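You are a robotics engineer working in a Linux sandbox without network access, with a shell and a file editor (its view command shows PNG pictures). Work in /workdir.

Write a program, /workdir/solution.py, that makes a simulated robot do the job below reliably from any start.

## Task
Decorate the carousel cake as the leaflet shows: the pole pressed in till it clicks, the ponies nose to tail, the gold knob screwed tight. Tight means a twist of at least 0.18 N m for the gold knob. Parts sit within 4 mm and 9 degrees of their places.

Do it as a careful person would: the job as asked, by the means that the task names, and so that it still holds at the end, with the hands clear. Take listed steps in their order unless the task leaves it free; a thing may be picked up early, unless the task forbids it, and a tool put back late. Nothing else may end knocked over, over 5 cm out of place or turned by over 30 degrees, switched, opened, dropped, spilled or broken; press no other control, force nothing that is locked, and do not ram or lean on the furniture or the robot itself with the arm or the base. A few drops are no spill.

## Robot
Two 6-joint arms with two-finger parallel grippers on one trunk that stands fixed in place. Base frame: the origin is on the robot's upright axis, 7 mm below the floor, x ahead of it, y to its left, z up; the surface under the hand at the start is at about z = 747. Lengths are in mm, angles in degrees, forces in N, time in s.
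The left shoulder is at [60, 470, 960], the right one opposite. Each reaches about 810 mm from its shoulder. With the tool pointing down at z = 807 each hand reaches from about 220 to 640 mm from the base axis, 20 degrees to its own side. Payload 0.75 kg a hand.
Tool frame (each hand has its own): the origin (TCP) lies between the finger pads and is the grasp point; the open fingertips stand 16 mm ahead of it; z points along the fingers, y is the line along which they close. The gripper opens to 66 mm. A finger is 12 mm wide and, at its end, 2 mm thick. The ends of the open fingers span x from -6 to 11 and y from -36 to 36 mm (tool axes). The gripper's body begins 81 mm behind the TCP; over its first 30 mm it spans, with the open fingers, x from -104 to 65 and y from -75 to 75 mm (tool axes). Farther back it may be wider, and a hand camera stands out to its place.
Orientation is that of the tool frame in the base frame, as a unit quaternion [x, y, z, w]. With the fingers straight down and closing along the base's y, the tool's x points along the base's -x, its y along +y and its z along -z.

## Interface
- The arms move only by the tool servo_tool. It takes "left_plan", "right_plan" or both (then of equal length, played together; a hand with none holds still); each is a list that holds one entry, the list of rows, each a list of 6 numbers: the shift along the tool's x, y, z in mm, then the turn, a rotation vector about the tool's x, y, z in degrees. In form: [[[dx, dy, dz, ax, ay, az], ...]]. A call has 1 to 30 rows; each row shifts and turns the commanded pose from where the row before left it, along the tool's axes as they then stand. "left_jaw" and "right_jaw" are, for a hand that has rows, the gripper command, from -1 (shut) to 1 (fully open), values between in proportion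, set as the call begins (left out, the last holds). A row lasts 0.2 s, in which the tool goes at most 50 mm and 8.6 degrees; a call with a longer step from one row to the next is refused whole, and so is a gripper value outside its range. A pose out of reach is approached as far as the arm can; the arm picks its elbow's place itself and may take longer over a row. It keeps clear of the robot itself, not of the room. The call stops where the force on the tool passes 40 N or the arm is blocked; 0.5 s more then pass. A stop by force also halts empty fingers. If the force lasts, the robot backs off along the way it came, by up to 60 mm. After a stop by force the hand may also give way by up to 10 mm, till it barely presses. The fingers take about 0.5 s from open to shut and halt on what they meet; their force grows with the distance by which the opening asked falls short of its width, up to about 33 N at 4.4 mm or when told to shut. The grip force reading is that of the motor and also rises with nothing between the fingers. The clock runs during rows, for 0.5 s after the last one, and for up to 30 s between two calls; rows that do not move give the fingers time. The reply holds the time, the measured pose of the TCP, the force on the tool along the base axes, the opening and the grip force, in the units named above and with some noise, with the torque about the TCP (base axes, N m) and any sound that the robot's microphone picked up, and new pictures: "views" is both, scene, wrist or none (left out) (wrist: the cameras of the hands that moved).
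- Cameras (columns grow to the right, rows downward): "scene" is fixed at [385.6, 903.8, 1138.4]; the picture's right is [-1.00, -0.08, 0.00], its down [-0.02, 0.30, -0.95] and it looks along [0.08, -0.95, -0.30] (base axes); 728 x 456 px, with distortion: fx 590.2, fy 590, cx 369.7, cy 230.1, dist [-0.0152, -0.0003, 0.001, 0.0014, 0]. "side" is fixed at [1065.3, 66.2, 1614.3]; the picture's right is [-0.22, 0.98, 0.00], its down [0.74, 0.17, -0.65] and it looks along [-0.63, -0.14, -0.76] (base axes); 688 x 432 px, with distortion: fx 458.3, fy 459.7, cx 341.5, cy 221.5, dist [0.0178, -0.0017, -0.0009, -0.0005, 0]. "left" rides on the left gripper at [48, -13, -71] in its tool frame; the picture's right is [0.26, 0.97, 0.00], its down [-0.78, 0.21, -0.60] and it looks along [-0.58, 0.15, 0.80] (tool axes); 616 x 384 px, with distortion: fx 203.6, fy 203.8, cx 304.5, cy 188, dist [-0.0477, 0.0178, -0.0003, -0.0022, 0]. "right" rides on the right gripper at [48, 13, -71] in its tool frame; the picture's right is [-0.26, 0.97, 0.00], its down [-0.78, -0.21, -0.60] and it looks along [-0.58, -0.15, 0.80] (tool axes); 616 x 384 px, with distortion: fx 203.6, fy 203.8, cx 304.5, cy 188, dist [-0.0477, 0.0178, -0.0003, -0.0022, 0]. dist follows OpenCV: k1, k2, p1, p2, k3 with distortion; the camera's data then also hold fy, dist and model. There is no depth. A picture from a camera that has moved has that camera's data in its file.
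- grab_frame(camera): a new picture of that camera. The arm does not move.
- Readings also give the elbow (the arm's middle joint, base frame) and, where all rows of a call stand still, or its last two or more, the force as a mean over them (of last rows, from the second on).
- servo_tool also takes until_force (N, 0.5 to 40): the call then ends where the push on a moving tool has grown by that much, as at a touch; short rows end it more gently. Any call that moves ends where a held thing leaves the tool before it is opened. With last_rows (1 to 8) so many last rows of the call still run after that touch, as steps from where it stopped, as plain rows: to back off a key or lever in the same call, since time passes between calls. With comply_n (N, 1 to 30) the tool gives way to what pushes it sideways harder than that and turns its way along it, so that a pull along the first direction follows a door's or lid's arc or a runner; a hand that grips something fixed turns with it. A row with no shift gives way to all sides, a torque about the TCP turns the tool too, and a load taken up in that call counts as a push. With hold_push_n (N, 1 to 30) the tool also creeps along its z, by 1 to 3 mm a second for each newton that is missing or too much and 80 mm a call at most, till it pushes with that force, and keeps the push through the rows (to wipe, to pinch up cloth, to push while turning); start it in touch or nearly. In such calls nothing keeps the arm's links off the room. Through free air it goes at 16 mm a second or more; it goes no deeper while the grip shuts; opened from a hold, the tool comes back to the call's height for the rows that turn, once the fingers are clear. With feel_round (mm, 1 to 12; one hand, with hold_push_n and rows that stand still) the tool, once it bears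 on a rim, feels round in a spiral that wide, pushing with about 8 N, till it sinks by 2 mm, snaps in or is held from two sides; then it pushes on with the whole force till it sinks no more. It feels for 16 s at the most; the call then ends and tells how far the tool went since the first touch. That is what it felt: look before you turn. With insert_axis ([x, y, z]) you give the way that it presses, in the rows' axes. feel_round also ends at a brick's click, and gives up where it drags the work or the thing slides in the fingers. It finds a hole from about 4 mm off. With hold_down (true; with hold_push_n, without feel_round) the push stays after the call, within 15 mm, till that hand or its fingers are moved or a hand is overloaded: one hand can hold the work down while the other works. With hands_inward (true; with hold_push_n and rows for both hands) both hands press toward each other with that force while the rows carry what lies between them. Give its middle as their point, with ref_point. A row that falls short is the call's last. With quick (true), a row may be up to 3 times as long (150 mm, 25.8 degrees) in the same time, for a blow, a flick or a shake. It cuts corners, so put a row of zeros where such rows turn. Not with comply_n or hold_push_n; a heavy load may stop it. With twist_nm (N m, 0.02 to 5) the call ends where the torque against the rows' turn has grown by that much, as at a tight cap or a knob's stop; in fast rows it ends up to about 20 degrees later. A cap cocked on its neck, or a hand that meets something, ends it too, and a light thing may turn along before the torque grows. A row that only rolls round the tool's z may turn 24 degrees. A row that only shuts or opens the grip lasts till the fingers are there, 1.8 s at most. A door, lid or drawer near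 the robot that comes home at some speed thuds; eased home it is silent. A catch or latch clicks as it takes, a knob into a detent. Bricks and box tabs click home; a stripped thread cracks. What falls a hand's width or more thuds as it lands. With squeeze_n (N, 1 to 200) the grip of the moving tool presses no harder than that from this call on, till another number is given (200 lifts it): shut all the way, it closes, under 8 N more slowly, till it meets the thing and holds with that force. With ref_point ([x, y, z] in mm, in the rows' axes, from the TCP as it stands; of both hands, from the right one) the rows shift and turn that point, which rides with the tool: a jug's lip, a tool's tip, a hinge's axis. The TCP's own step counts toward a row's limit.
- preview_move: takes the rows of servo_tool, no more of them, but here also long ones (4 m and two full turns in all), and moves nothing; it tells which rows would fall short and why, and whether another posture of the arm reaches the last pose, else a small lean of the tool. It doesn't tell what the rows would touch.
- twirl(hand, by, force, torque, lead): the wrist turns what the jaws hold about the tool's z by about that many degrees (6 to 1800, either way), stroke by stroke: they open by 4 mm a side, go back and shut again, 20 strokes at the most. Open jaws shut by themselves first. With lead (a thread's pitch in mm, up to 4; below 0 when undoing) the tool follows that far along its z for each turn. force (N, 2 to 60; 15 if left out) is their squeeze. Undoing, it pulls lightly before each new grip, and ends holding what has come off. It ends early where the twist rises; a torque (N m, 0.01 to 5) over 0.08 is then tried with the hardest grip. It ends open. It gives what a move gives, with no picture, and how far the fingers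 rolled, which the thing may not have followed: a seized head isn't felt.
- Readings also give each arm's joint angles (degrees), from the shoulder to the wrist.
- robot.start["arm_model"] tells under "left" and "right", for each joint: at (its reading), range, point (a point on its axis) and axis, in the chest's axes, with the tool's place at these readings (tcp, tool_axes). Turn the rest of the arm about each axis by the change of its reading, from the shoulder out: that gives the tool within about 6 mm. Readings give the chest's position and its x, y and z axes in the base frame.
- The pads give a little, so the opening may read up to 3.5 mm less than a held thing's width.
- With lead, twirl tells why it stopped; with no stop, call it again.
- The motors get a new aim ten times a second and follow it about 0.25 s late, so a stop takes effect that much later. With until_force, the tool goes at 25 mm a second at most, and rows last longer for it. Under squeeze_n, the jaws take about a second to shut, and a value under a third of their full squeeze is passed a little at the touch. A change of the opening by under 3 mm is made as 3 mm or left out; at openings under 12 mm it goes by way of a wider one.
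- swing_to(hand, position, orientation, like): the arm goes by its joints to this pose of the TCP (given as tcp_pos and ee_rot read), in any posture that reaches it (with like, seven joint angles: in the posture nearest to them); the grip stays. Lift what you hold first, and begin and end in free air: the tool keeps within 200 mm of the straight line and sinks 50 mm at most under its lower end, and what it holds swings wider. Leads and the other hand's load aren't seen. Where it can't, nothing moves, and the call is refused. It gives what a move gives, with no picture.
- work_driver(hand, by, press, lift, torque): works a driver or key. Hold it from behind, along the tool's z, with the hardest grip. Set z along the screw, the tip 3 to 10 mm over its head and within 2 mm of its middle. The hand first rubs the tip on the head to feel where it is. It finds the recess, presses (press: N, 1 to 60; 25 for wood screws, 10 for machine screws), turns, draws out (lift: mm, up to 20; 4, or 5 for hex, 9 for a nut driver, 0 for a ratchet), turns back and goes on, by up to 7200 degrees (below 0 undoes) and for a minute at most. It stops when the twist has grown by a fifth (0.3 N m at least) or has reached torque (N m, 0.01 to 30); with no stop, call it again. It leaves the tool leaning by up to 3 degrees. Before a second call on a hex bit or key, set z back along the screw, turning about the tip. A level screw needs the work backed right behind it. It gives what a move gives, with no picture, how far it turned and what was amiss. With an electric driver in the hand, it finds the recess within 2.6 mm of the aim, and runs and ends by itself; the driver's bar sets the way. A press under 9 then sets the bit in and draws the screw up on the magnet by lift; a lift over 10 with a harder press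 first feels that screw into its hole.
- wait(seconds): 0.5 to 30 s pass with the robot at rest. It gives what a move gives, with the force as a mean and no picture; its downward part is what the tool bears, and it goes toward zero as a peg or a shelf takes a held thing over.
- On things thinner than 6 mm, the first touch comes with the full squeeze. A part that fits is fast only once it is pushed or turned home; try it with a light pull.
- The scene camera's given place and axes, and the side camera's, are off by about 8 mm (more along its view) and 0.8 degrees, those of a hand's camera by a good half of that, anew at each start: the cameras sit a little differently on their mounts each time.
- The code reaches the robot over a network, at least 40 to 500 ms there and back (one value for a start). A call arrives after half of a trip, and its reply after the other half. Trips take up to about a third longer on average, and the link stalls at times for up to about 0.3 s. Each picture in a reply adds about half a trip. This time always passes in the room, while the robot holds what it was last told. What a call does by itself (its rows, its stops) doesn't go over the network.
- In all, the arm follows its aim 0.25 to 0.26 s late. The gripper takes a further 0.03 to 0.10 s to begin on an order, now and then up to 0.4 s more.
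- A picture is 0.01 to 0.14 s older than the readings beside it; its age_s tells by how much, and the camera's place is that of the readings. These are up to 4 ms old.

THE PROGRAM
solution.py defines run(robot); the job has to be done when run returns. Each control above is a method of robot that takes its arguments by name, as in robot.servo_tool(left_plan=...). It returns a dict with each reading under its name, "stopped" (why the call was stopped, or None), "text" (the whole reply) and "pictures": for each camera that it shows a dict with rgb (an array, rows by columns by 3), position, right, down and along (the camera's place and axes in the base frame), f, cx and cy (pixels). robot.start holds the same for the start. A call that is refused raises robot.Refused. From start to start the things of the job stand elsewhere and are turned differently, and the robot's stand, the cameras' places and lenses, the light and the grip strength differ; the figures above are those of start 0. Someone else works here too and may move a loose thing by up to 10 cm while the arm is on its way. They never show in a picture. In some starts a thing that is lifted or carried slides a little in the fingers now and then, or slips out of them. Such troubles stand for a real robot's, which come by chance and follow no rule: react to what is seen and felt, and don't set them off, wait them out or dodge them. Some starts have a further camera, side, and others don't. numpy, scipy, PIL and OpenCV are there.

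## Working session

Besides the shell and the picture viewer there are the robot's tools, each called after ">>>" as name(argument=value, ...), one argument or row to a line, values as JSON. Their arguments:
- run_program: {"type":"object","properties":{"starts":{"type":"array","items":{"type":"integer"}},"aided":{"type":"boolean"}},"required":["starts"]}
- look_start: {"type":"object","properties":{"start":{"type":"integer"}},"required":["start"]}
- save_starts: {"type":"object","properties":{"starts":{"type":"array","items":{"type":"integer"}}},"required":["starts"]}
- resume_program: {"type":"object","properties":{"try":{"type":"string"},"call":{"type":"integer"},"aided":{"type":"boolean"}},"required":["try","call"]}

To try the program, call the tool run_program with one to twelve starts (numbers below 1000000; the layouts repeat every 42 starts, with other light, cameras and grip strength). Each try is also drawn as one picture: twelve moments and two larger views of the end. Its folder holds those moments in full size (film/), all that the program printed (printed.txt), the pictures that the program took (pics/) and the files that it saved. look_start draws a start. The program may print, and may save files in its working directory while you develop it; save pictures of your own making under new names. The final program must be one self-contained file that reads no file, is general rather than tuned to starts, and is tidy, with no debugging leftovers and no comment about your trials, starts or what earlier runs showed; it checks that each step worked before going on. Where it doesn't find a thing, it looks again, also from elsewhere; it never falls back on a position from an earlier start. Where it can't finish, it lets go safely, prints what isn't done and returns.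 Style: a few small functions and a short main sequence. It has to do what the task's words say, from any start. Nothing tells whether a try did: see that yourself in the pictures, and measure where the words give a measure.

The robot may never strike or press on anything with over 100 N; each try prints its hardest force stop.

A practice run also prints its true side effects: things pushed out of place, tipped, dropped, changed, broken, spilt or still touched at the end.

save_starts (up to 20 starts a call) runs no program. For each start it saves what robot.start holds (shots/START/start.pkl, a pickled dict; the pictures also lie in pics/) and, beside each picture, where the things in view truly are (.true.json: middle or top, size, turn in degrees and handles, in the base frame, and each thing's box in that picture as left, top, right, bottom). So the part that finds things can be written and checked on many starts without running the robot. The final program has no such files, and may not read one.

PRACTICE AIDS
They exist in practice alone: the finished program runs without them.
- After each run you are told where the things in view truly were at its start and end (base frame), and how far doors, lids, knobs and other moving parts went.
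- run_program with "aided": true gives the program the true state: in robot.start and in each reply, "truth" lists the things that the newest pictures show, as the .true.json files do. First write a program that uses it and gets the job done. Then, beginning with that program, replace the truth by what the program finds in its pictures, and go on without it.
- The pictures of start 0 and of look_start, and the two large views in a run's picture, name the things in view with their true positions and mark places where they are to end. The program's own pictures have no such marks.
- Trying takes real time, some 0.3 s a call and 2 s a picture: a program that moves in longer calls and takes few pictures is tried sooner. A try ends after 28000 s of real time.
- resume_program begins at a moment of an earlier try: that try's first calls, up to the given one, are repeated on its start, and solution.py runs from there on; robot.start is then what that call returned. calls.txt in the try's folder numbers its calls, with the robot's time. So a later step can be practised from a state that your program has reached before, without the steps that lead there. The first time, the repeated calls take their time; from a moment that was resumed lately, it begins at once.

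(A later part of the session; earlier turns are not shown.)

```bash
cd /workdir && cat src/c_vision.py src/d_arm.py
```

```text
# ---------------------------------------------------------------- seeing

class View:
    """One picture of a hand camera; pose is the camera's, blockers are the robot's shapes with their poses."""

    def __init__(self, picture, pose=None, blockers=()):
        self.rgb, self.pose, self.blockers = picture["rgb"], pose, list(blockers)
        self.focus = np.array([picture["f"], picture.get("fy", picture["f"])])
        self.centre = np.array([picture["cx"], picture["cy"]]) - 0.5
        self.lens = np.array(picture.get("dist", np.zeros(5)), float)
        self.cast = np.zeros(3, np.float32)
        tones = self.tones(np.dstack(np.meshgrid(*(np.arange(0, size, 6) for size in self.rgb.shape[1::-1]))))
        table = tones[colour_misfit(tones, COLOUR["table"]) < 6] - COLOUR_MEAN[COLOUR["table"]]
        self.cast = np.median(np.r_[table, np.zeros((60, 3), np.float32)], axis=0)

    def project(self, points):
        return self.project_local((points - self.pose[:3, 3]) @ self.pose[:3, :3])

    def project_local(self, points):
        depth = np.maximum(points[..., 2], 0.3 * norm(points, axis=-1))
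        x, y = points[..., 0] / depth, points[..., 1] / depth
        k1, k2, p1, p2, k3 = self.lens
        square = x * x + y * y
        gain = 1 + square * (k1 + square * (k2 + square * k3))
        return np.stack([x * gain + 2 * p1 * x * y + p2 * (square + 2 * x * x),
                         y * gain + 2 * p2 * x * y + p1 * (square + 2 * y * y)], -1) * self.focus + self.centre

    def shows(self, pixels, border=4):
        return ((pixels > border) & (pixels < np.array(self.rgb.shape[1::-1]) - 1 - border)).all(-1)

    def uncovered(self, bodies):
        """A mask of the pixels on which none of the bodies (shape, pose) falls."""
        mask = np.ones(self.rgb.shape[:2], np.uint8)
        for shape, pose in bodies:
            for corners in shape.corners:
                cv2.fillConvexPoly(mask, cv2.convexHull(self.project(apply(pose, corners)).round().astype(np.int32)), 0)
        return cv2.erode(mask, None)

    def sample(self, pixels):
        """The picture's values at a two-dimensional array of pixels."""
        return cv2.remap(self.rgb, pixels.astype(np.float32), None, cv2.INTER_LINEAR,
                         borderMode=cv2.BORDER_REPLICATE).astype(np.float32)

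    def tones(self, pixels):
        """Like sample, in the palette's terms."""
        mix = np.array([[1 / 3, 1, 0], [1 / 3, -1, 1], [1 / 3, 0, -1]], np.float32)
        return np.log(self.sample(pixels) + 12) @ mix - self.cast


def colour_misfit(tones, colour):
    return (((tones - COLOUR_MEAN[colour]) / COLOUR_SPREAD[colour]) ** 2).sum(-1)


def likeness(tones, colour):
    return 1 / (1 + (colour_misfit(tones, colour) / 12) ** 2)


def trace(view, bodies, points, table):
    """Distance and colour of what the camera sees toward each point, among the bodies (shape, pose)."""
    origin = view.pose[:3, 3]
    rays = unit(points - origin)
    distance = (table - origin[2]) / np.minimum(rays[:, 2], -1e-6)
    behind = norm((origin + rays * distance[:, None] - points)[:, :2], axis=1)
    colour = np.where(behind < 120, COLOUR["table"], COLOUR["unknown"])
    distance += 20
    for shape, pose in bodies + view.blockers:
        reach, tint = shape.cast((origin - pose[:3, 3]) @ pose[:3, :3], rays @ pose[:3, :3])
        colour, distance = np.where(reach < distance, tint, colour), np.minimum(reach, distance)
    return distance, colour


class Outline:
    """The colour edges that a shape at a pose should show in a view."""

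    def __init__(self, view, shape, pose, others, table, most=260):
        self.view = view
        sight = shape.points - apply(inv(pose), view.pose[:3, 3])
        rim = (sight * shape.faces[0]).sum(1) * (sight * shape.faces[1]).sum(1) < 0
        pixels = view.project(apply(pose, shape.points))
        chosen = np.flatnonzero(rim & shape.sharp & view.shows(pixels))
        chosen = chosen[np.sort(np.unique(pixels[chosen] // 2 @ [1, 1000], return_index=True)[1])]
        chosen = chosen[::len(chosen) // (3 * most) + 1]
        points, depth = apply(pose, shape.points[chosen]), norm(sight[chosen], axis=1)
        tangents = shape.tangents[chosen] @ pose[:3, :3].T
        aside = unit(np.cross(points - view.pose[:3, 3], tangents)) * depth[:, None] * 1.4 / view.focus[0]
        reach, colours = trace(view, others + [(shape, pose)], np.r_[points - aside, points + aside,
                                                                     points - aside / 8, points + aside / 8], table)
        reach, colours = reach.reshape(4, -1), colours.reshape(4, -1)
        by_hand = (colours == COLOUR["hand"]) & (reach < depth + 3)
        colours = np.where(colours == COLOUR["hand"], COLOUR["unknown"], colours)
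        good = ((colours[0] != colours[1]) & (colours[:2] == colours[2:]).all(0) & ~by_hand.any(0)
                & (reach[2:].max(0) > depth - 1))
        good = np.flatnonzero(good)[::good.sum() // most + 1]
        normals = unit(view.project(points + 0.1 * tangents) - pixels[chosen]) @ [[0, 1], [-1, 0]]
        normals *= np.sign((normals * (view.project(points + aside) - pixels[chosen])).sum(1))[:, None]
        self.points, self.normals, self.colours = shape.points[chosen][good], normals[good], colours[:2, good]

    def pixels(self, pose):
        return self.view.project(apply(pose, self.points))

    def strength(self, pixels, gap):
        """How much the picture looks like each edge at these pixels (tries by edges by 2), from 0 to 1."""
        first, second = self.colours
        before, after = (self.view.tones(pixels + side * gap * self.normals) for side in (-1, 1))
        swapped = (np.sqrt(colour_misfit(after, first)) + np.sqrt(colour_misfit(before, second))
                   - np.sqrt(colour_misfit(before, first)) - np.sqrt(colour_misfit(after, second)))
        contrast = np.tanh(norm(before - after, axis=-1) / 0.2)
        return likeness(before, first) * likeness(after, second) * contrast * np.clip(swapped / 2.5, 0, 1)

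    def measure(self, pose, span):
        """For each edge: how far along its normal it is seen, how clearly, and which side is the brighter."""
        steps = np.arange(-span - 2, span + 2.1, 0.5)
        pixels = self.pixels(pose) + steps[:, None, None] * self.normals
        score = self.strength(pixels, 1.5)
        values = ndimage.gaussian_filter1d(self.view.sample(pixels), 1.2, axis=0, order=1, mode="nearest")
        slope = norm(values, axis=-1)
        peak = (slope >= np.roll(slope, 1, 0)) & (slope > np.roll(slope, -1, 0)) & (abs(steps) <= span)[:, None]
        best = (score * peak * np.sqrt(slope) * np.exp(-0.5 * (steps[:, None] / span) ** 2)).argmax(0)
        each = np.arange(len(best))
        left, top, right = (slope[best + k, each] for k in (-1, 0, 1))
        offset = steps[best] + 0.25 * np.clip((right - left) / (2 * top - left - right + 1e-6), -1, 1)
        return offset, (score * peak)[best, each], np.tanh(values[best, each].sum(1) / 10)


def search_pose(outlines, posed, guess, spread, rng):
    """Random search, narrowing round by round, for the change of pose that lays the outlines on edges."""
    for scale, gap in ((1.0, 3.0), (0.45, 2.0), (0.2, 1.5)):
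        tries = guess + np.r_[np.zeros((1, 6)), rng.normal(size=(350, 6))] * spread * scale
        poses = np.array([posed(change) for change in tries])
        score = -0.004 * ((tries / spread) ** 2).sum(1) * sum(len(outline.points) for outline in outlines)
        for outline in outlines:
            points = outline.points @ poses[:, :3, :3].transpose(0, 2, 1) + poses[:, None, :3, 3]
            score += outline.strength(outline.view.project(points), gap).sum(1)
        guess = tries[score.argmax()]
    return guess


def refine_pose(outlines, posed, guess, spread, span):
    """One robust least-squares step; each view may also be shifted a little and its bright things swollen."""
    matrix, vector, hits = np.diag(spread ** -2.0), -guess / spread ** 2, []
    for outline in outlines:
        offset, clarity, brighter = outline.measure(posed(guess), span)
        base = outline.pixels(posed(guess))
        slopes = [((outline.pixels(posed(guess + 0.01 * axis)) - base) * outline.normals).sum(1) / 0.01
                  for axis in np.eye(6)]
        slopes = np.c_[np.transpose(slopes), outline.normals, brighter]
        weight = clarity / (1 + (2.5 * offset / span) ** 2) / 0.7 ** 2
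        full, pull = slopes.T @ (slopes * weight[:, None]), slopes.T @ (weight * offset)
        leak = full[:6, 6:] @ inv(full[6:, 6:] + np.eye(3) / 0.3 ** 2)
        matrix, vector = matrix + full[:6, :6] - leak @ full[6:, :6], vector + pull[:6] - leak @ pull[6:]
        hits += list((clarity > 0.15) & (abs(offset) < 1.3))
    return guess + np.linalg.solve(matrix, vector), np.sum(hits) / (len(hits) + 4)


def fit_shape(shape, pose, spread, views, others, table, frame=None):
    """Fit a shape to the views near a pose. spread: how far it may lie off, along and about the frame's axes.

    Gives the pose and the share of its edges that were seen there.
    """
    frame = upright(pose[:3, 3]) if frame is None else frame
    spread, local = np.maximum(spread, 1e-3), inv(frame) @ pose
    guess, seen, rng = np.zeros(6), 0.0, np.random.default_rng(0)

    def posed(change):
        return frame @ from_row(change) @ local

    for spans in ((), (4, 3, 3), (2.5, 2, 2, 2)):
        outlines = [Outline(view, shape, posed(guess), others, table, 260 if spans else 90) for view in views]
        outlines = [outline for outline in outlines if len(outline.points) > 5]
        if not spans:
            guess = search_pose(outlines, posed, guess, spread, rng)
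        for span in spans:
            guess, seen = refine_pose(outlines, posed, guess, spread, span)
    return posed(guess), seen


# ---------------------------------------------------------------- one arm

HOME = np.array([0.0, -25, 115, 0, 75, 0])
JOINT_STIFFNESS = np.array([150, 265, 227, 15, 37, 12])
# How far off the camera's mount (6), the shoulder's mount (6), the joints' zeros (6) and their sag (4) may be.
FAULT_SPREAD = np.array([6, 6, 10, 0.6, 0.6, 0.6, 1.5, 1.5, 1.5, 0.3, 0.3, 0.01, 1, 1, 1, 3, 3, 3, 0.5, 0.5, 0.5, 0.5])


class Trouble(Exception):
    """A step did not work."""


def joint_error(faults, joints):
    _, lift, bend, roll, pitch, _ = np.moveaxis(joints, -1, 0)
    forearm = sin(lift + bend)
    loads = [sin(lift + 11) + 0.6 * forearm - 1.2, forearm - 1, forearm * sin(roll) * sin(pitch),
             forearm * cos(roll) * cos(pitch) + cos(lift + bend) * sin(pitch)]
    error = np.zeros_like(joints) + faults[12:18]
    error[..., 1:5] += faults[18:] * np.stack(loads, -1)
    return error


def joint_play(joints):
    """How far friction makes each joint trail its command."""
    return np.array([0.25, 0.18 + 0.3 * (sin(joints[1] + 11) + sin(joints[1] + joints[2])), 0.27, 0.05, 0.05, 0.05])


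def leverage(joints):
    """How far the tool goes along each axis for a degree of each joint."""
    places = link_poses(joints + np.eye(7, 6) * 0.01)[1][:, :3, 3]
    return (places[:6] - places[6]).T / 0.01


def stretch(start, end, length, angle):
    """Even steps of the joints, in none of which the tool goes or turns farther than that."""
    poses = link_poses(np.linspace(start, end, 9))[1]
    rows = np.array([to_row(inv(a) @ b) for a, b in zip(poses, poses[1:])])
    steps = 8 * max(norm(rows[:, :3], axis=1).max() / length, norm(rows[:, 3:], axis=1).max() / angle)
    return list(np.linspace(start, end, int(steps) + 2)[1:])


class Arm:
    """Moves one arm in true joint angles, allowing for the faults of its readings and the play in its joints."""

    def __init__(self, robot, name, side):
        self.robot, self.name, self.side = robot, name, side
        self.shoulder, self.tips, self.faults = shift(60, 470 * side, 960), np.eye(4), 0 * FAULT_SPREAD
        self.held, self.grip = None, None   # the thing in the hand, and its pose in the tool's frame
        self.note(robot.start)
        self.command, self.heard = self.reading, ""
        self.mount = inv(self.shoulder @ link_poses(self.reading)[1]) @ camera_pose(robot.start["pictures"][name])

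    def note(self, reply):
        joints = np.delete(reply[f"{self.name}_joint angles"], 2) * [-self.side, 1, 1, -self.side, 1, -self.side]
        rounding = reply[f"{self.name}_tcp_pos"] - (self.shoulder @ link_poses(joints)[1])[:3, 3]
        self.reading = joints + np.linalg.pinv(leverage(joints)) @ rounding
        self.opening, self.reply = reply[f"{self.name}_grip_width"], reply

    def camera_at(self, reading, faults):
        flange = link_poses(reading + joint_error(faults, reading))[1]
        return self.shoulder @ from_row(faults[6:]) @ flange @ self.mount @ from_row(faults)

    @property
    def stand(self):
        return self.shoulder @ from_row(self.faults[6:])

    @property
    def joints(self):
        return self.reading + joint_error(self.faults, self.reading)

    @property
    def tool(self):
        return self.tool_at(self.joints)

    def tool_at(self, joints):
        return self.stand @ link_poses(joints)[1] @ self.tips

    def solve(self, tools):
        return solve_joints(inv(self.stand) @ tools @ inv(self.tips))

    def solve_nearest(self, tool, reach=603):
        return solve_joints(within_reach(inv(self.stand) @ tool @ inv(self.tips), reach))

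    def bodies(self, joints, opening, camera=True):
        return [(hand_shape(round(opening), self.side * camera), self.tool_at(joints)),
                (FOREARM_SHAPE, self.stand @ link_poses(joints)[0])]

    def send(self, rows, **options):
        for first in range(0, len(rows), 30):
            plan = [np.round(rows[first:first + 30], 4).tolist()]
            self.note(self.robot.servo_tool(**{f"{self.name}_plan": plan}, **options))
            self.heard += self.reply.get("heard", "")
            if self.reply["stopped"]:
                self.command = self.reading
                raise Trouble(f"the {self.name} arm {self.reply['stopped']}")

    def follow(self, path, push=0.0, **options):
        """Go through these joint angles, the command leading each joint by its play and by a downward push (N).

        Without a push the tool is taken to be in free air, and what it misses its aim by is made up for later.
        """
        path = np.vstack([self.reading, path - joint_error(self.faults, np.array(path))])
        give = -push * np.degrees(np.degrees(leverage(path[-1])[2] / 1000) / JOINT_STIFFNESS)
        commands = [self.command]
        for joints, step in zip(path[1:], np.diff(path, axis=0)):
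            commands += stretch(commands[-1], joints + give + joint_play(joints) * np.clip(step / 0.1, -1, 1), 48, 8.3)
        poses = link_poses(commands)[1]
        self.send([to_row(inv(a) @ b) for a, b in zip(poses, poses[1:])], **options)
        self.command = commands[-1] - (0 if push else 0.5) * np.clip(path[-1] - self.reading, -1, 1)

    def sweep(self, waypoints, **options):
        """Go by the joints from waypoint to waypoint, slowing down at each."""
        path = [self.joints]
        for joints in waypoints:
            path += stretch(path[-1], joints, 38, 7)
            path.insert(-1, 0.25 * path[-2] + 0.75 * joints)
        self.follow(path[1:], **options)

    def glide(self, goal, step=15.0, **options):
        """Take the tool straight to a pose."""
        row = to_row(inv(self.tool) @ goal)
        shares = np.linspace(0, 1, int(max(norm(row[:3]), 2.5 * norm(row[3:])) / step) + 2)[1:]
        self.follow([self.solve_nearest(between(self.tool, goal, share)) for share in shares], **options)

    def settle(self, goal, tolerance, point=(0, 0, 0)):
        """Correct the tool's pose in free air till that point of it is where the goal would have it."""
        for _ in range(7):
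            if norm((apply(goal, point) - apply(self.tool, point)) * [1, 1, 0.5]) < tolerance:
                break
            self.glide(goal)

    def jaw(self, opening):
        return {f"{self.name}_jaw": float(np.clip(opening / 33 - 1, -1, 1))}

    def snap(self):
        picture = self.robot.grab_frame(camera=self.name)["pictures"][self.name]
        self.reading = solve_joints(within_reach(inv(self.shoulder) @ camera_pose(picture) @ inv(self.mount), 605.5))
        return View(picture, self.camera_at(self.reading, self.faults), self.bodies(self.joints, self.opening, False))
```

```bash
cd /workdir && cat src/e_calibrate.py src/f_scene.py src/g_plan.py
```

```text
# ---------------------------------------------------------------- calibration

# Place of the tool, azimuth and lean, mirrored for the right hand.
SURVEY = [(250, 80, 1020, 0, 3), (330, 180, 1000, -35, 25), (410, 140, 1000, -40, 4), (470, 210, 1010, -105, 10),
          (480, 320, 1000, 0, -8), (400, 240, 1010, 70, 12), (520, 480, 1000, -10, -5), (470, 560, 1000, -80, 25),
          (330, 330, 1040, -40, 48), (250, 380, 1010, 5, 3)]


def features(view):
    """The directions (camera axes) and descriptors of the small features in a view."""
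    def ray(pixels):
        flat = (pixels - [340, 240]) / 600
        square = (flat ** 2).sum(-1, keepdims=True)
        return np.concatenate([2 * flat, 1 - square], -1) / (1 + square)

    source = view.project_local(ray(np.dstack(np.meshgrid(np.arange(680.0), np.arange(480.0)))))
    grey = cv2.remap(cv2.cvtColor(view.rgb, cv2.COLOR_RGB2GRAY), source.astype(np.float32), None, cv2.INTER_CUBIC,
                     borderMode=cv2.BORDER_REPLICATE)
    sift = cv2.SIFT_create(2000, contrastThreshold=0.012, enable_precise_upscale=True)
    spots, looks = sift.detectAndCompute(grey, view.shows(source).astype(np.uint8))
    small = np.array([spot.size < 9 for spot in spots])
    return ray(np.array([spot.pt for spot in spots]))[small], np.sqrt(looks / looks.sum(1)[:, None])[small]


def match_features(views):
    """Rows of two view numbers and the two directions in which they show the same feature of the room."""
    found, rows = [features(view) for view in views], []
    for (i, (rays, looks)), (j, (other_rays, other_looks)) in combinations(enumerate(found), 2):
        similar = looks @ other_looks.T
        each, partner = np.arange(len(looks)), similar.argmax(1)
        mutual, best = similar.argmax(0)[partner] == each, similar[each, partner]
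        similar[each, partner] = 0
        on_hand = norm(rays - other_rays[partner], axis=1) < 0.02
        good = mutual & (1 - best < 0.6 * (1 - similar.max(1))) & ~on_hand
        rows.append(np.c_[np.full((good.sum(), 2), [i, j]), rays[good], other_rays[partner[good]]])
    return np.concatenate(rows)


def calibrate(arms, readings, views):
    """Find the arms' faults that make the lines of sight to each feature meet; readings and views go by arm."""
    matches = match_features(sum(views, []))
    first, second = matches[:, :2].T.astype(int)

    def misses(faults):
        cameras = np.concatenate(list(map(Arm.camera_at, arms, readings, np.split(faults, 2))))
        one = np.einsum("nij,nj->ni", cameras[first, :3, :3], matches[:, 2:5])
        two = np.einsum("nij,nj->ni", cameras[second, :3, :3], matches[:, 5:])
        base = cameras[first, :3, 3] - cameras[second, :3, 3]
        across, other = np.cross(base, one), np.cross(base, two)
        return views[0][0].focus[0] * (across * two).sum(1) / np.sqrt((across ** 2 + other ** 2).sum(1))

    spread = np.tile(FAULT_SPREAD, 2)
    faults = 0 * spread
    for scale in (10, 8, 6, 4, 3, 2, 1.5, 1, 0.7, 0.5, 0.4) + (0.3,) * 6:
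        miss = misses(faults)
        slopes = np.transpose([(misses(faults + 1e-4 * axis) - miss) / 1e-4 for axis in np.eye(len(faults))])
        weight = 1 / (scale + miss ** 2 / (4 * scale)) ** 2
        matrix = slopes.T @ (slopes * weight[:, None]) + np.diag(spread ** -2.0)
        faults -= np.linalg.solve(matrix, slopes.T @ (weight * miss) + faults / spread ** 2)
    return np.split(faults, 2)


def adopt_faults(arm, faults, readings, views):
    """Take on the faults, measure where the fingertips are, and give the views their true poses."""
    for view in views:
        view.pose, view.blockers = arm.mount @ from_row(faults), []
    arm.faults, arm.tips = faults, fit_shape(FINGERTIPS, np.eye(4), [1, 1, 2, 0, 0, 0], views, [], -1e4)[0]
    for view, reading in zip(views, readings):
        view.pose = arm.camera_at(reading, faults)
        view.blockers = arm.bodies(reading + joint_error(faults, reading), arm.opening, False)


def survey(arms):
    """Look over the table with both hands from high up, calibrate them, and give the views."""
    readings, views = np.zeros((2, len(SURVEY), 6)), [[], []]
    for arm in arms[::-1]:
        arm.sweep([HOME])
    for index, arm in enumerate(arms):
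        for number, (x, y, z, azimuth, lean) in enumerate(SURVEY):
            arm.sweep([arm.solve(shift(x, arm.side * y - 60, z) @ pointing(arm.side * azimuth, lean))])
            views[index].append(arm.snap())
            readings[index, number] = arm.reading
        arm.sweep([HOME])
    for share in zip(arms, calibrate(arms, readings, views), readings, views):
        adopt_faults(*share)
    return sum(views, [])


# ---------------------------------------------------------------- finding the things

GRID = 4.0
CLEARLY_SEEN = 0.58
WORK_AREA = (170, -820), (960, 680)


@dataclass(eq=False)
class Thing:
    kind: Kind
    pose: np.ndarray
    base: "Thing" = None    # what it stands in or on

    @property
    def place(self):
        return self.pose[:3, 3]


class Mosaic:
    """The views laid together from above: how much each spot at a height over the table has a colour."""

    def __init__(self, views, known, table, low, high):
        self.masks, self.layers = {view: view.uncovered(known) for view in views}, {}
        self.grid = np.dstack(np.meshgrid(*map(np.arange, low, high, (GRID, GRID)), table, indexing="ij"))

    def layer(self, height, colour):
        if (height, colour) not in self.layers:
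            total, count = 0.0, 0.7
            for view, mask in self.masks.items():
                pixels = view.project(self.grid + height * UP).astype(np.float32)
                tones = view.tones(pixels)
                weight = cv2.remap(mask, pixels, None, cv2.INTER_NEAREST) * (1 - likeness(tones, COLOUR["hand"]))
                total, count = total + weight * likeness(tones, colour) ** 2, count + weight
            self.layers[height, colour] = total / count
        return self.layers[height, colour]

    def match(self, shape, pose):
        """For each spot, how much more the shape's colours show within its outline than round it."""
        points, colours = shape.top_view(pose, GRID)
        met, rise = np.isfinite(points[..., 2]), 8 * (1 + shape.radius // 100)
        distance, nearest = ndimage.distance_transform_edt(~met, return_indices=True)
        heights, colours = np.round(points[..., 2][tuple(nearest)] / rise) * rise, colours[tuple(nearest)]
        marks, halo = met & (colours != COLOUR["unknown"]), ~met & (distance < 3.5)
        kernel = (marks / marks.sum() - halo / halo.sum()).astype(np.float32)
        return sum(cv2.filter2D(self.layer(height, colour), -1, kernel * (heights == height) * (colours == colour))
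                   for height, colour in set(zip(heights[marks], colours[marks])))

    def candidates(self, shape, postures, count):
        """The likeliest poses of the shape."""
        scores = np.array([self.match(shape, pose) for pose in postures])
        best = scores.max(0)
        for _ in range(count):
            i, j = np.unravel_index(best.argmax(), best.shape)
            yield shift(*self.grid[i, j]) @ postures[scores[:, i, j].argmax()]
            best[norm(self.grid - self.grid[i, j], axis=-1) < 20] = 0

    def table_spots(self):
        """Points on the table top, well inside its edges."""
        patches = ndimage.label(ndimage.binary_opening(self.layer(0, COLOUR["table"]) > 0.4, iterations=2))[0]
        cells = np.argwhere(patches.T == np.bincount(patches[patches > 0]).argmax())
        top = cv2.fillConvexPoly(np.zeros(patches.shape, np.uint8), cv2.convexHull(cells.astype(np.int32)), 1)
        return self.grid[::3, ::3][ndimage.binary_erosion(top, iterations=8)[::3, ::3]]


def turned(kind, posture=np.eye(4)):
    """The posture in as many turns about the vertical as a search needs."""
    return [turn("z", yaw) @ posture for yaw in np.arange(0, kind.period or 1, min(30, 900 / kind.shape.radius) + 3)]


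class Scene:
    """Where the arms, the table and the things on it are."""

    def __init__(self, arms):
        self.arms, self.ground = arms, Thing(PLINTH, np.eye(4))
        self.things, self.table, self.spots = [self.ground], 742.0, None

    def __getitem__(self, kind):
        return next(thing for thing in self.things if thing.kind is kind)

    def bodies(self, *but):
        return [(thing.kind.shape, thing.pose) for thing in self.things if thing not in but]

    def other(self, arm):
        return self.arms[arm is self.arms[0]]

    def cloud(self, *but):
        return np.concatenate([apply(pose, shape.cloud) for shape, pose in self.bodies(*but)])

    def look(self, arm):
        view, other = arm.snap(), self.other(arm)
        view.blockers += other.bodies(other.joints, other.opening)
        if arm.held:
            self.move(arm.held, arm.tool @ arm.grip)
        return view

    def locate(self, thing, views, spread, frame=None):
        """Correct a thing's pose from the views. False if they do not show it there."""
        pose, seen = fit_shape(thing.kind.shape, thing.pose, spread, views, self.bodies(thing), self.table, frame)
        if seen > CLEARLY_SEEN:
            self.move(thing, pose)
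        return seen > CLEARLY_SEEN

    def move(self, thing, pose):
        """Give a thing a new pose; what stands on it goes along."""
        for other in self.things:
            if other.base is thing:
                self.move(other, pose @ inv(thing.pose) @ other.pose)
        thing.pose = pose

    def best_fit(self, kind, poses, spread, views, but=None):
        """Of the fits that begin at these poses, the one that the views bear out best, and how well."""
        fits = [fit_shape(kind.shape, pose, spread, views, self.bodies(but), self.table) for pose in poses]
        return max(fits, key=lambda fit: fit[1])

    def search_table(self, kind, views, area=WORK_AREA, but=None):
        mosaic = Mosaic(views, self.bodies(but), self.table, *area)
        spread = [5, 5, 8 if kind is CAKE else 1.5, 0, 0, 5 * bool(kind.period)]
        return self.best_fit(kind, mosaic.candidates(kind.shape, turned(kind), 6), spread, views, but)

    def search_holes(self, kind, holder, holes, views, but=None):
        poses = [holder.pose @ upright(hole, yaw + 30) for hole in holes for yaw in np.arange(0, kind.period or 1, 60)]
        return self.best_fit(kind, poses, [1.5, 1.5, 1, 2.5, 2.5, 20 * bool(kind.period)], views, but)


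def is_pink(pony, views):
    """Whether the sugar of the pony at this pose is pink rather than white."""
    spots = apply(pony, [[(-11, 0, 41), (8, 0, 38), (11, 0, 49), (15, 0, 55)]])
    tones = np.concatenate([view.tones(view.project(spots))[view.shows(view.project(spots))] for view in views])
    return np.average(tones[:, 1] - tones[:, 2], weights=likeness(tones, COLOUR["sugar"]) ** 2) > 0.12


def find_things(scene, views):
    for kind in [CAKE, LEAFLET, DECK, CANOPY, RACK, BLOCK, BARREL, KNOB] + [PINK_MERINGUE, YELLOW_MERINGUE] * 4:
        pose, seen = scene.search_table(kind, views)
        scene.things.append(Thing(kind, pose, scene.ground))
        scene.table = scene[CAKE].place[2]
    for hole in RACK_HOLES:
        pose, seen = scene.search_holes(PINK_PONY, scene[RACK], [hole], views)
        scene.things.append(Thing(PINK_PONY if is_pink(pose, views) else WHITE_PONY, pose, scene[RACK]))
    for kind, holes in ((POLE, POLE_HOLES), (FLAG, FLAG_HOLES)):
        pose, seen = scene.search_holes(kind, scene[BLOCK], holes, views)
        scene.things.append(Thing(kind, pose, scene[BLOCK]))
    scene[CAKE].pose = upright(scene[CAKE].place, wrap(yaw_of(scene[CAKE].pose), CAKE.period))
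    scene.spots = Mosaic(views, [], scene.table, *WORK_AREA).table_spots()


# ---------------------------------------------------------------- planning

PAD = np.array([2.25, 0.0, 11.0])
SPARE, HOPELESS, TURN_STEP = 10, 25, 7.5
AZIMUTHS, LEANS = np.arange(0, 360, TURN_STEP), np.arange(-21, 71, 7)


def crowding(bodies, points, table, margin):
    """A cost that is 0 while the bodies keep that margin from the points and the table, and great if they touch."""
    gaps = np.concatenate([np.r_[shape.gaps(apply(inv(pose), points), margin),
                                 min((shape.points @ pose[2, :3]).min() + pose[2, 3] - table, margin)]
                           for shape, pose in bodies])
    return ((1 - gaps / margin) ** 2).sum() + 10 * np.maximum(1 - gaps, 0).sum()


def strain(joints):
    """A cost for joint angles near or past their limits."""
    margin = joint_margin(joints)
    return np.where(margin < 0, np.inf, (np.maximum(20 - margin, 0) / 12) ** 2 + (joints[..., 3] / 150) ** 2)


@lru_cache(maxsize=None)
def grips_on(kind):
    """The tool's poses in the frame of a gripped thing, by height, lean and azimuth."""
    return np.array([[shift(z=height + 5 * cos(lean) + 5 * abs(sin(lean))) @ pointing(AZIMUTHS, lean) @ shift(*-PAD)
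                      for lean in LEANS] for height in kind.grips])


@lru_cache(maxsize=None)
def own_costs(kind, side):
    """How awkward each grip is on a thing by itself."""
    grips, hand = grips_on(kind), hand_shape(kind.width + SPARE, side)
    costs = [crowding([(hand, grip)], kind.shape.cloud, -np.inf, 12) for grip in grips.reshape(-1, 4, 4)]
    rank = np.arange(len(grips))[:, None, None]
    return np.reshape(costs, grips.shape[:3]) - min(costs) + ((LEANS[:, None] - 15) / 60) ** 2 + 0.2 * rank


def place_costs(scene, arm, thing, pose, rise):
    """How awkward each grip is for the arm, with the thing at that pose and risen above it."""
    tools, points = pose @ grips_on(thing.kind), scene.cloud(thing)
    joints, points = arm.solve(tools), points[norm(points - pose[:3, 3], axis=1) < 400]
    costs = np.maximum(strain(joints), strain(arm.solve(shift(z=rise) @ tools)))
    for index in zip(*np.nonzero(costs + own_costs(thing.kind, arm.side) < HOPELESS)):
        costs[index] += crowding(arm.bodies(joints[index], thing.kind.width + SPARE), points, scene.table, 12)
    return costs


def obstacles(scene, arm):
    other = scene.other(arm)
    return np.concatenate([scene.cloud(arm.held)] + [apply(pose, shape.cloud)
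                                                     for shape, pose in other.bodies(other.joints, other.opening)])


def travel(scene, arm, goal, opening=None):
    """Go to these joint angles by the route that keeps the hand and its load best clear of everything."""
    points, width = obstacles(scene, arm), opening or arm.opening

    def raised(joints, height):
        tool = arm.tool_at(joints)
        joints = arm.solve_nearest(shift(z=max(scene.table + height - tool[2, 3], 0)) @ tool, 600)
        return np.clip(joints, JOINT_LOW - 3, JOINT_HIGH + 3)

    def cost(route):
        total = 0
        for start, end in zip([arm.joints] + route, route):
            for joints in stretch(start, end, 20, 8):
                load = [(arm.held.kind.shape, arm.tool_at(joints) @ arm.grip)] if arm.held else []
                total += 0.02 + crowding(arm.bodies(joints, width) + load, points, scene.table, 30)
        return total

    routes = [[raised(arm.joints, height), *detour, raised(goal, height), goal]
              for height in (130, 190, 250, 310, 370, 430) for detour in ([], [raised(HOME, height)])]
    arm.sweep(min([[goal]] + routes, key=cost), **(arm.jaw(opening) if opening else {}))
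```

```bash
cd /workdir && cat src/h_route.py src/i_handle.py src/j_job.py; cat dev/hook.py dev/e8.py lg
```

```text
def free_spots(scene, thing):
    """Poses on the table, clear of everything else, at which a thing can change hands."""
    room = KDTree(scene.cloud(thing)[:, :2]).query(scene.spots[:, :2])[0] - thing.kind.shape.size[0] / 2
    spots, room = scene.spots[room > 12], room[room > 12]
    spans = np.array([norm((spots - arm.stand[:3, 3])[:, :2], axis=1) for arm in scene.arms])
    best = {(np.max(spans + [[bias], [-bias]], axis=0) - 2 * np.minimum(room, 60)).argmin() for bias in (-70, 0, 70)}
    return [upright(spots[index]) for index in best]


def move_costs(costs, own, station, yaw):
    """From a station and yaw of the thing: the cost of one move, by arm, end station, end yaw and grip.

    A move within a station turns the thing where it stands, so the grip must suit every yaw on the way.
    """
    ends, half = costs + 1, len(AZIMUTHS) // 2
    ahead, behind = np.split(np.roll(costs[:, station], -yaw, 1), [half], axis=1)
    arcs = [np.maximum.accumulate(ahead, 1), np.maximum.accumulate(behind[:, ::-1], 1)[:, ::-1]]
    ends[:, station] = np.roll(np.concatenate(arcs, 1) + abs(wrap(AZIMUTHS))[:, None] / 200, yaw, 1)
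    return ends + (own + costs[:, station, yaw] + 1.5)[:, None, None]


def best_moves(scene, thing, stations, goal):
    """The least cost of moving a thing from the first station (base, pose) to the goal, and the first move."""
    kind, yaws = thing.kind, range(len(AZIMUTHS))
    own = np.array([own_costs(kind, arm.side).ravel() for arm in scene.arms], np.float32)
    costs = [[place_costs(scene, arm, thing, pose, kind.depth + 6 if number == goal else 25)
              for number, (_, pose) in enumerate(stations)] for arm in scene.arms]
    costs = np.stack([np.roll(costs, -yaw, -1).reshape(2, len(stations), -1) for yaw in yaws], 2).astype(np.float32)
    steps = np.array([[move_costs(costs, own, station, yaw).min((0, 3)) for yaw in yaws]
                      for station in range(len(stations))])
    remaining = np.full(steps.shape[:2], np.inf)
    remaining[goal, AZIMUTHS % (kind.period or TURN_STEP) == 0] = 0
    for _ in range(3):
        remaining = np.minimum(remaining, (steps + remaining).min((2, 3)))
    yaw = round(yaw_of(inv(stations[0][1]) @ thing.pose) / TURN_STEP)
    total = move_costs(costs, own, 0, yaw) + remaining[..., None]
    arm, station, yaw, grip = np.unravel_index(total.argmin(), total.shape)
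    base, pose = stations[station]
    return total.min(), (scene.arms[arm], grips_on(kind).reshape(-1, 4, 4)[grip], base, pose @ turn("z", AZIMUTHS[yaw]))


def next_move(scene, thing, base, goal, relays):
    """Arm, grip, base and pose for the next move of a thing on its way to the goal."""
    arrived = norm(thing.place - goal[:3, 3]) < 3 and tilt_of(thing.pose) < 7
    stations = [(thing.base, thing.pose)] * (not arrived) + [(base, goal)]
    cost, move = best_moves(scene, thing, stations, len(stations) - 1)
    if cost > 7 and thing.kind.stands:
        spots = [(scene.ground, spot) for spot in free_spots(scene, thing)]
        spots += [(base, base.pose @ seat) for seat in relays]
        cost, move = best_moves(scene, thing, stations + spots, len(stations) - 1)
    if cost > 2 * HOPELESS:
        raise Trouble(f"no hand can bring the {thing.kind.name} to its place")
    return move


# ---------------------------------------------------------------- handling

STILL = np.zeros(6)
BACKED_OFF = shift(z=-40)


def park(scene, arm):
    if abs(arm.joints - HOME).max() > 5:
        travel(scene, arm, HOME)


def sits(thing, pose):
    """Whether a thing is at this pose, as nearly as the job asks."""
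    error, period = inv(pose) @ thing.pose, thing.kind.period
    return norm(error[:3, 3]) < 3 and tilt_of(error) < 7 and abs(wrap(yaw_of(error), period or 1)) < 5


def reach_for(scene, arm, thing, grip):
    """Bring the open fingers round a thing, looking at it on the way."""
    park(scene, scene.other(arm))
    travel(scene, arm, arm.solve_nearest(thing.pose @ grip @ BACKED_OFF), thing.kind.width + SPARE + 2)
    lean = 0 if thing.kind.stands else 1
    if not scene.locate(thing, [scene.look(arm)], [2, 2, 0.5, lean, lean, 3 * bool(thing.kind.period)]):
        raise Trouble(f"the {thing.kind.name} is not where it was")
    arm.settle(thing.pose @ grip @ shift(z=-20), 2.5, PAD)
    arm.settle(thing.pose @ grip, 1, PAD)


def grasp(arm, thing):
    arm.send([STILL], squeeze_n=thing.kind.squeeze, **arm.jaw(0))
    if not -4 < arm.opening - thing.kind.width < 2:
        raise Trouble(f"the fingers missed the {thing.kind.name}")
    arm.held, arm.grip = thing, inv(arm.tool) @ thing.pose


def release(scene, arm):
    thing, arm.held = arm.held, None
    scene.move(thing, arm.tool @ arm.grip)
    arm.follow([arm.joints] * 2, **arm.jaw(thing.kind.width + SPARE))


def swivel(arm, angle, **options):
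    """Turn the held thing about its own axis."""
    pose = arm.tool @ arm.grip
    angles = np.linspace(0, angle, int(abs(angle) / 4) + 2)[1:]
    arm.follow([arm.solve_nearest(pose @ turn("z", part) @ inv(arm.grip)) for part in angles], **options)


def locate_base(scene, base, views):
    lean = 0 if base.kind is CAKE else 0.5
    if not scene.locate(base, views, [1.5, 1.5, 0.7, lean, lean, 1.5 * bool(base.kind.period)]):
        raise Trouble(f"the {base.kind.name} is not where it was")


def look_ahead(scene, arm, base, mouth, grip):
    """See from two sides where the base is, before a wide thing in the hand hides it."""
    views = []
    for angle in (-40 * arm.side, 0):
        travel(scene, arm, arm.solve_nearest(mouth @ upright(20 * UP, angle) @ grip, 595), 66)
        views.append(scene.look(arm))
    locate_base(scene, base, views)


def aim(scene, arm, base, seat):
    """See where the base is and how the thing lies in the fingers."""
    thing, views = arm.held, [scene.look(arm)]
    pads = upright(apply(arm.tool, PAD), yaw_of(arm.tool @ turn("z", 90)))
    if not scene.locate(thing, views, [1.5, 1, 0.7, 1.5, 1.5, 3 * bool(thing.kind.period)], pads):
        raise Trouble(f"the {thing.kind.name} is not in the fingers")
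    arm.grip = inv(arm.tool) @ thing.pose
    if base is not scene.ground and not thing.kind.wide:
        locate_base(scene, base, views)


def lower(arm, goal, pushes):
    """Lower the held thing to a pose, pushing a little harder at each try. Gives how far it stays above."""
    for push in pushes:
        arm.glide(goal @ inv(arm.grip), 3, push=push)
        gap = (inv(goal) @ arm.tool @ arm.grip)[2, 3]
        if gap < 1:
            break
    return gap


def set_down(scene, arm, base, seat):
    """Carry the held thing over its seat on the base and lower it there."""
    thing = arm.held
    depth = 0 if base is scene.ground else thing.kind.depth
    pushes = [push for push in (0.5, 1.5, 2.5, 4) if push <= thing.kind.squeeze / 2]

    def above(height):
        return base.pose @ seat @ shift(z=height)

    def hover(height, tolerance):
        arm.settle(above(depth + height) @ inv(arm.grip), tolerance, arm.grip[:3, 3])

    arm.glide(shift(z=35) @ arm.tool, 8)
    thing.base = None
    travel(scene, arm, arm.solve_nearest(above(depth + 20) @ inv(arm.grip)))
    for attempt in range(4):
        hover(12, 3)
        aim(scene, arm, base, seat)
        hover(4, 0.9)
        if lower(arm, above(max(depth - 9, 0)), pushes) < 3:
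            break
    else:
        raise Trouble(f"the {thing.kind.name} does not go into its place")
    for height in np.arange(0, depth - 9, 20)[::-1]:
        gap = lower(arm, above(height), pushes)
    thing.base = base


def bring(scene, thing, base, seat, relays=(), fasten=None):
    """Move a thing, in as many moves as it takes, till it is seen at its seat on the base."""
    for _ in range(5):
        arm, grip, holder, pose = next_move(scene, thing, base, base.pose @ seat, relays)
        stays, spot = norm(pose[:3, 3] - thing.place) < 3, inv(holder.pose) @ pose
        park(scene, scene.other(arm))
        if thing.kind.wide and holder is base and not stays:
            look_ahead(scene, arm, base, pose @ shift(z=thing.kind.depth), grip)
        reach_for(scene, arm, thing, grip)
        grasp(arm, thing)
        if stays:
            swivel(arm, yaw_of(inv(thing.pose) @ pose))
        else:
            set_down(scene, arm, holder, spot)
        if fasten and holder is base:
            fasten(scene, arm)
        release(scene, arm)
        arm.glide(arm.tool @ BACKED_OFF, 8)
        seen = scene.locate(thing, [scene.look(arm)], [1, 1, 1, 1.5, 1.5, 3 * bool(thing.kind.period)])
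        if seen and sits(thing, base.pose @ seat):
            return
    raise Trouble(f"the {thing.kind.name} is not in its place")


# ---------------------------------------------------------------- the job

def spans(scene, points):
    """The level distances of the points from the two shoulders."""
    return np.array([norm((points - arm.stand[:3, 3])[..., :2], axis=-1) for arm in scene.arms])


def slide_cake(scene, cost):
    """Slide the cake, its socket caged between the open fingers, to the free place where the cost is least."""
    cake = scene[CAKE]
    ways = np.mgrid[-170:171:5, -80:81:5, 0:1].reshape(3, -1).T
    ways = ways[abs(ways[:, 1]) <= 0.6 * abs(ways[:, 0])]
    others = KDTree(scene.cloud(cake, *[thing for thing in scene.things if thing.base is cake])[:, :2])
    room = np.min([others.query((cake.place + share * ways)[:, :2])[0] for share in (0.25, 0.5, 0.75, 1)], axis=0) - 142
    way = ways[np.argmin(cost(cake.place + ways) + 20 * np.maximum(14 - room, 0) + 0.05 * norm(ways, axis=1))]
    if norm(way) < 10:
        return
    start = upright(cake.place, atan2(way[1], way[0]))
    costs = np.array([own_costs(CAKE, arm.side) + place_costs(scene, arm, cake, start, 25)
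                      + place_costs(scene, arm, cake, shift(*way) @ start, 25) for arm in scene.arms])
    costs[..., AZIMUTHS % 180 != 90] = np.inf
    number, *index = np.unravel_index(costs.argmin(), costs.shape)
    arm, grip = scene.arms[number], inv(cake.pose) @ start @ grips_on(CAKE)[tuple(index)]
    reach_for(scene, arm, cake, grip)
    for part in [*np.linspace(0 * way, way + 6 * unit(way), int(norm(way) / 20) + 2)[1:], way]:
        arm.glide(shift(*part) @ cake.pose @ grip, 5)
    scene.move(cake, shift(*way) @ cake.pose)
    arm.glide(arm.tool @ BACKED_OFF, 8)
    arm.glide(shift(z=100) @ arm.tool)
    if not scene.locate(cake, [scene.look(arm)], [4, 4, 0.5, 0, 0, 3]):
        raise Trouble("the cake did not slide")


def set_meringues(scene):
    cake = scene[CAKE]
    home = cake.place

    def fill(rings, relays=()):
        for ring in rings:
            loose = [thing for thing in scene.things
                     if thing.kind is (YELLOW_MERINGUE, PINK_MERINGUE)[ring % 2] and thing.base is not cake]
            meringue = min(loose, key=lambda thing: norm(thing.place - home + [200, 0, 0]))
            bring(scene, meringue, cake, shift(*RINGS[ring]), [shift(*RINGS[relay]) for relay in relays])

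    fill((4, 5))
    slide_cake(scene, lambda places: sum(np.maximum(spans(scene, places + RINGS[ring]).min(0), 570) for ring in (0, 7)))
    fill((0, 7, 1, 6), relays=(2, 3))
    slide_cake(scene, lambda places: spans(scene, places).max(0) + 100 * np.maximum(norm(places - home, axis=1) - 36, 0))
    fill((2, 3))


def press_home(scene, arm):
    """Press the held pole down, harder and harder, till it clicks."""
    start = arm.tool
    for push in range(6, 40, 4):
        if "snap" not in arm.heard:
            arm.glide(shift(z=(arm.tool - start)[2, 3]) @ start, push=push)
    arm.follow([arm.joints], push=0.1)
    if "snap" not in arm.heard:
        raise Trouble("the pole did not click")


def set_ponies(scene):
    deck = scene[DECK]
    for socket in (0, 1, 5, 2, 4, 3):
        loose = [thing for thing in scene.things
                 if thing.kind is (WHITE_PONY, PINK_PONY)[socket % 2] and thing.base is not deck]
        pony = min(loose, key=lambda thing: spans(scene, thing.place).min())
        bring(scene, pony, deck, upright(SOCKETS[socket], 60 * socket + 90))


import pickle,time,os,sys
np.set_printoptions(precision=2,suppress=True,linewidth=200)
LOG=open('log.txt','w',buffering=1);T0=time.time();CALLS=[0];PANELS=[]
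KINDS={k.name:k for k in list(globals().values()) if isinstance(k,Kind)}
def log(*a): print('[%d]'%CALLS[0],*a,file=LOG)
class Proxy:
    def __init__(s,robot): s.r=robot;s.start=robot.start
    def __getattr__(s,name):
        def call(**kw):
            r=getattr(s.r,name)(**kw);CALLS[0]+=1
            extra={k:v for k,v in r.items() if k not in s.start and 'mean force' not in k and 'allow a turn' not in k and k!='taken'}
            if extra or r['stopped']: log('REPLY',name,extra,r['stopped'])
            return r
        return call
def save_state(scene,**more):
    T=scene.things;ix=lambda t:None if t is None else T.index(t)
    pickle.dump(dict(calls=CALLS[0],table=scene.table,things=[(t.kind.name,t.pose,ix(t.base)) for t in T],more=more,extra={k:v for k,v in vars(scene).items() if k not in('arms','things','table','views','ground')},arms=[(a.faults,a.tips,a.command,a.mount,ix(a.held),a.grip) for a in scene.arms]),open(f'state_{CALLS[0]}.pkl','wb'));log('STATE saved','%.0fs'%(time.time()-T0))
def load_state(robot,f):
    D=pickle.load(open(f,'rb'));st=dict(robot.r.wait(seconds=.5));st['pictures']=pickle.load(open('/workdir/shots/0/start.pkl','rb'))['pictures'];robot.start=st
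    scene=Scene([Arm(robot,'left',1),Arm(robot,'right',-1)]);scene.table=D['table'];CALLS[0]=D['calls']+1;vars(scene).update(D['extra'])
    T=scene.things=[Thing(KINDS[n],p) for n,p,_ in D['things']]
    for t,(_,_,b) in zip(T,D['things']): t.base=None if b is None else T[b]
    for a,x in zip(scene.arms,D['arms']): a.faults,a.tips,a.command,a.mount,h,a.grip=x;a.command=a.command+a.reading*(a.command[2]<10);a.held=None if h is None else T[h]
    scene.ground=T[0];return scene
def overlay(view,body,others,table,label,size=300):
    s,p=body;o=Outline(view,s,p,others,table);px=view.project(apply(p,s.points));px=np.clip(px,0,view.rgb.shape[1::-1])
    c=(px.min(0)+px.max(0))/2;half=np.ptp(px,axis=0).max()/2+14;k=size/2/half
    im=cv2.warpAffine(view.rgb[...,::-1],np.array([[-k,0,size/2+k*c[0]],[0,-k,size/2+k*c[1]]]),(size,size),flags=cv2.INTER_CUBIC)
    if len(o.points):
        off,cl,_=o.measure(p,2)
        for a,ok in zip(o.pixels(p),(cl>.15)&(abs(off)<1.3)): cv2.circle(im,tuple(((size/2-k*(a-c))*4).round().astype(int)),3,(0,255,0) if ok else (255,0,255),-1,cv2.LINE_AA,2)
    cv2.putText(im,label,(3,14),0,.45,(0,0,0),3);cv2.putText(im,label,(3,14),0,.45,(0,255,255));return im
def _locate(self,thing,views,spread,frame=None):
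    before=thing.pose;others=self.bodies(thing);snap=[(t.kind.name,t.pose) for t in self.things];ok=_L(self,thing,views,spread,frame);pose,seen=LAST[0]
    log('  locate',thing.kind.name,len(views),'seen %.2f'%seen,'' if ok else 'FAILED','d',(pose-before)[:3,3],'dtilt %.1f'%tilt_of(inv(before)@pose),'at',pose[:3,3],'tilt %.1f yaw %.1f'%(tilt_of(pose),yaw_of(pose)))
    os.makedirs('fit',exist_ok=True);n=f'fit/{CALLS[0]:04d}_{len(os.listdir("fit")):04d}'
    for k,v in enumerate(views): cv2.imwrite(f'{n}_{k}.jpg',overlay(v,(thing.kind.shape,pose),others,self.table,'%d %s %.2f'%(CALLS[0],thing.kind.name,seen)))
    pickle.dump((snap,self.things.index(thing),[getattr(v,'n',None) for v in views],spread,frame,self.table),open(n+'.pkl','wb'))
    return ok
_L=Scene.locate;Scene.locate=_locate;LAST=[0];_F=fit_shape
def fit_shape(*a): LAST[0]=_F(*a);return LAST[0]
_K=Scene.look
def _look(self,arm):
    v=_K(self,arm);v.n=CALLS[0];os.makedirs('view',exist_ok=True);o=self.other(arm)
    cv2.imwrite(f'view/{v.n:04d}.png',v.rgb[::-1,::-1,::-1]);pickle.dump((v.focus,v.centre,v.lens,v.pose,[p for _,p in v.blockers],arm.opening,o.opening,o.side),open(f'view/{v.n:04d}.pkl','wb'));return v
Scene.look=_look

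def wrap_fn(name,after):
    f=globals()[name]
    def g(*a,**k):
        r=f(*a,**k);after(r,*a,**k);return r
    globals()[name]=g
wrap_fn('best_moves',lambda r,S,t,st,g:log('PLAN',t.kind.name,len(st),'cost %.1f'%r[0],r[1][0].name,'lean %.0f h %.0f'%(180-tilt_of(r[1][1]),apply(r[1][1],PAD)[2]),'from',t.place.round(),'to',r[1][2].kind.name,r[1][3][:3,3].round(),'turn %.0f'%yaw_of(inv(t.pose)@r[1][3])))
wrap_fn('bring',lambda r,S,*a,**k:save_state(S))
wrap_fn('slide_cake',lambda r,S,*a:(log('CAKE at',S[CAKE].place),save_state(S)))
wrap_fn('grasp',lambda r,a,t:log('  grasp opening',a.opening))
wrap_fn('sits',lambda r,t,p:log('  sits',r,to_row(inv(p)@t.pose)))
def _settle(self,goal,tol,point=(0,0,0)):
    c=CALLS[0];IN[0]=1;_S(self,goal,tol,point);IN[0]=0;log('  settle',tol,'calls',CALLS[0]-c,'err',apply(self.tool,point)-apply(goal,point))
_S=Arm.settle;Arm.settle=_settle;IN=[0]
def _glide(self,goal,*a,**k):
    _G(self,goal,*a,**k);p=self.grip[:3,3] if self.held else PAD
    if not IN[0]: log('  glide',k,'err',apply(self.tool,p)-apply(goal,p),'F',self.reply[self.name+'_force'],'open',self.opening)
_G=Arm.glide;Arm.glide=_glide
def _best(self,kind,*a,**k):
    r=_BF(self,kind,*a,**k);log('FOUND',kind.name,'%.2f'%r[1],r[0][:3,3],'tilt %.0f yaw %.0f'%(tilt_of(r[0]),yaw_of(r[0])));return r
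_BF=Scene.best_fit;Scene.best_fit=_best
def run(robot):
    robot=Proxy(robot);S=load_state(robot,'/workdir/runs/019_start7/state_120.pkl');c=S[CAKE]
    bring(S,S[DECK],S[POLE],shift(z=34)@turn('z',-yaw_of(S[POLE].pose)))
    bring(S,S[BARREL],S[POLE],shift(z=50))
    set_ponies(S)
    bring(S,S[CANOPY],S[POLE],shift(z=122))
_N=next_move
def next_move(S,t,b,*a):
    assert t.base is not b or 'pony' in t.kind.name
    return _N(S,t,b,*a)
#!/bin/bash
# lg RUN [from] [to] [grep -v pattern]
awk -F'[][]' -v a=${2:-0} -v b=${3:-99999} '$2>=a && $2<=b' /workdir/runs/$1/log.txt | grep -Ev "${4:-FOUND}" | sed -E 's/ +/ /g; s/\[ /[/g; s/ \]/]/g; s/([0-9]\.[0-9])[0-9]+([] ])/\1\2/g' | cut -c1-150
```

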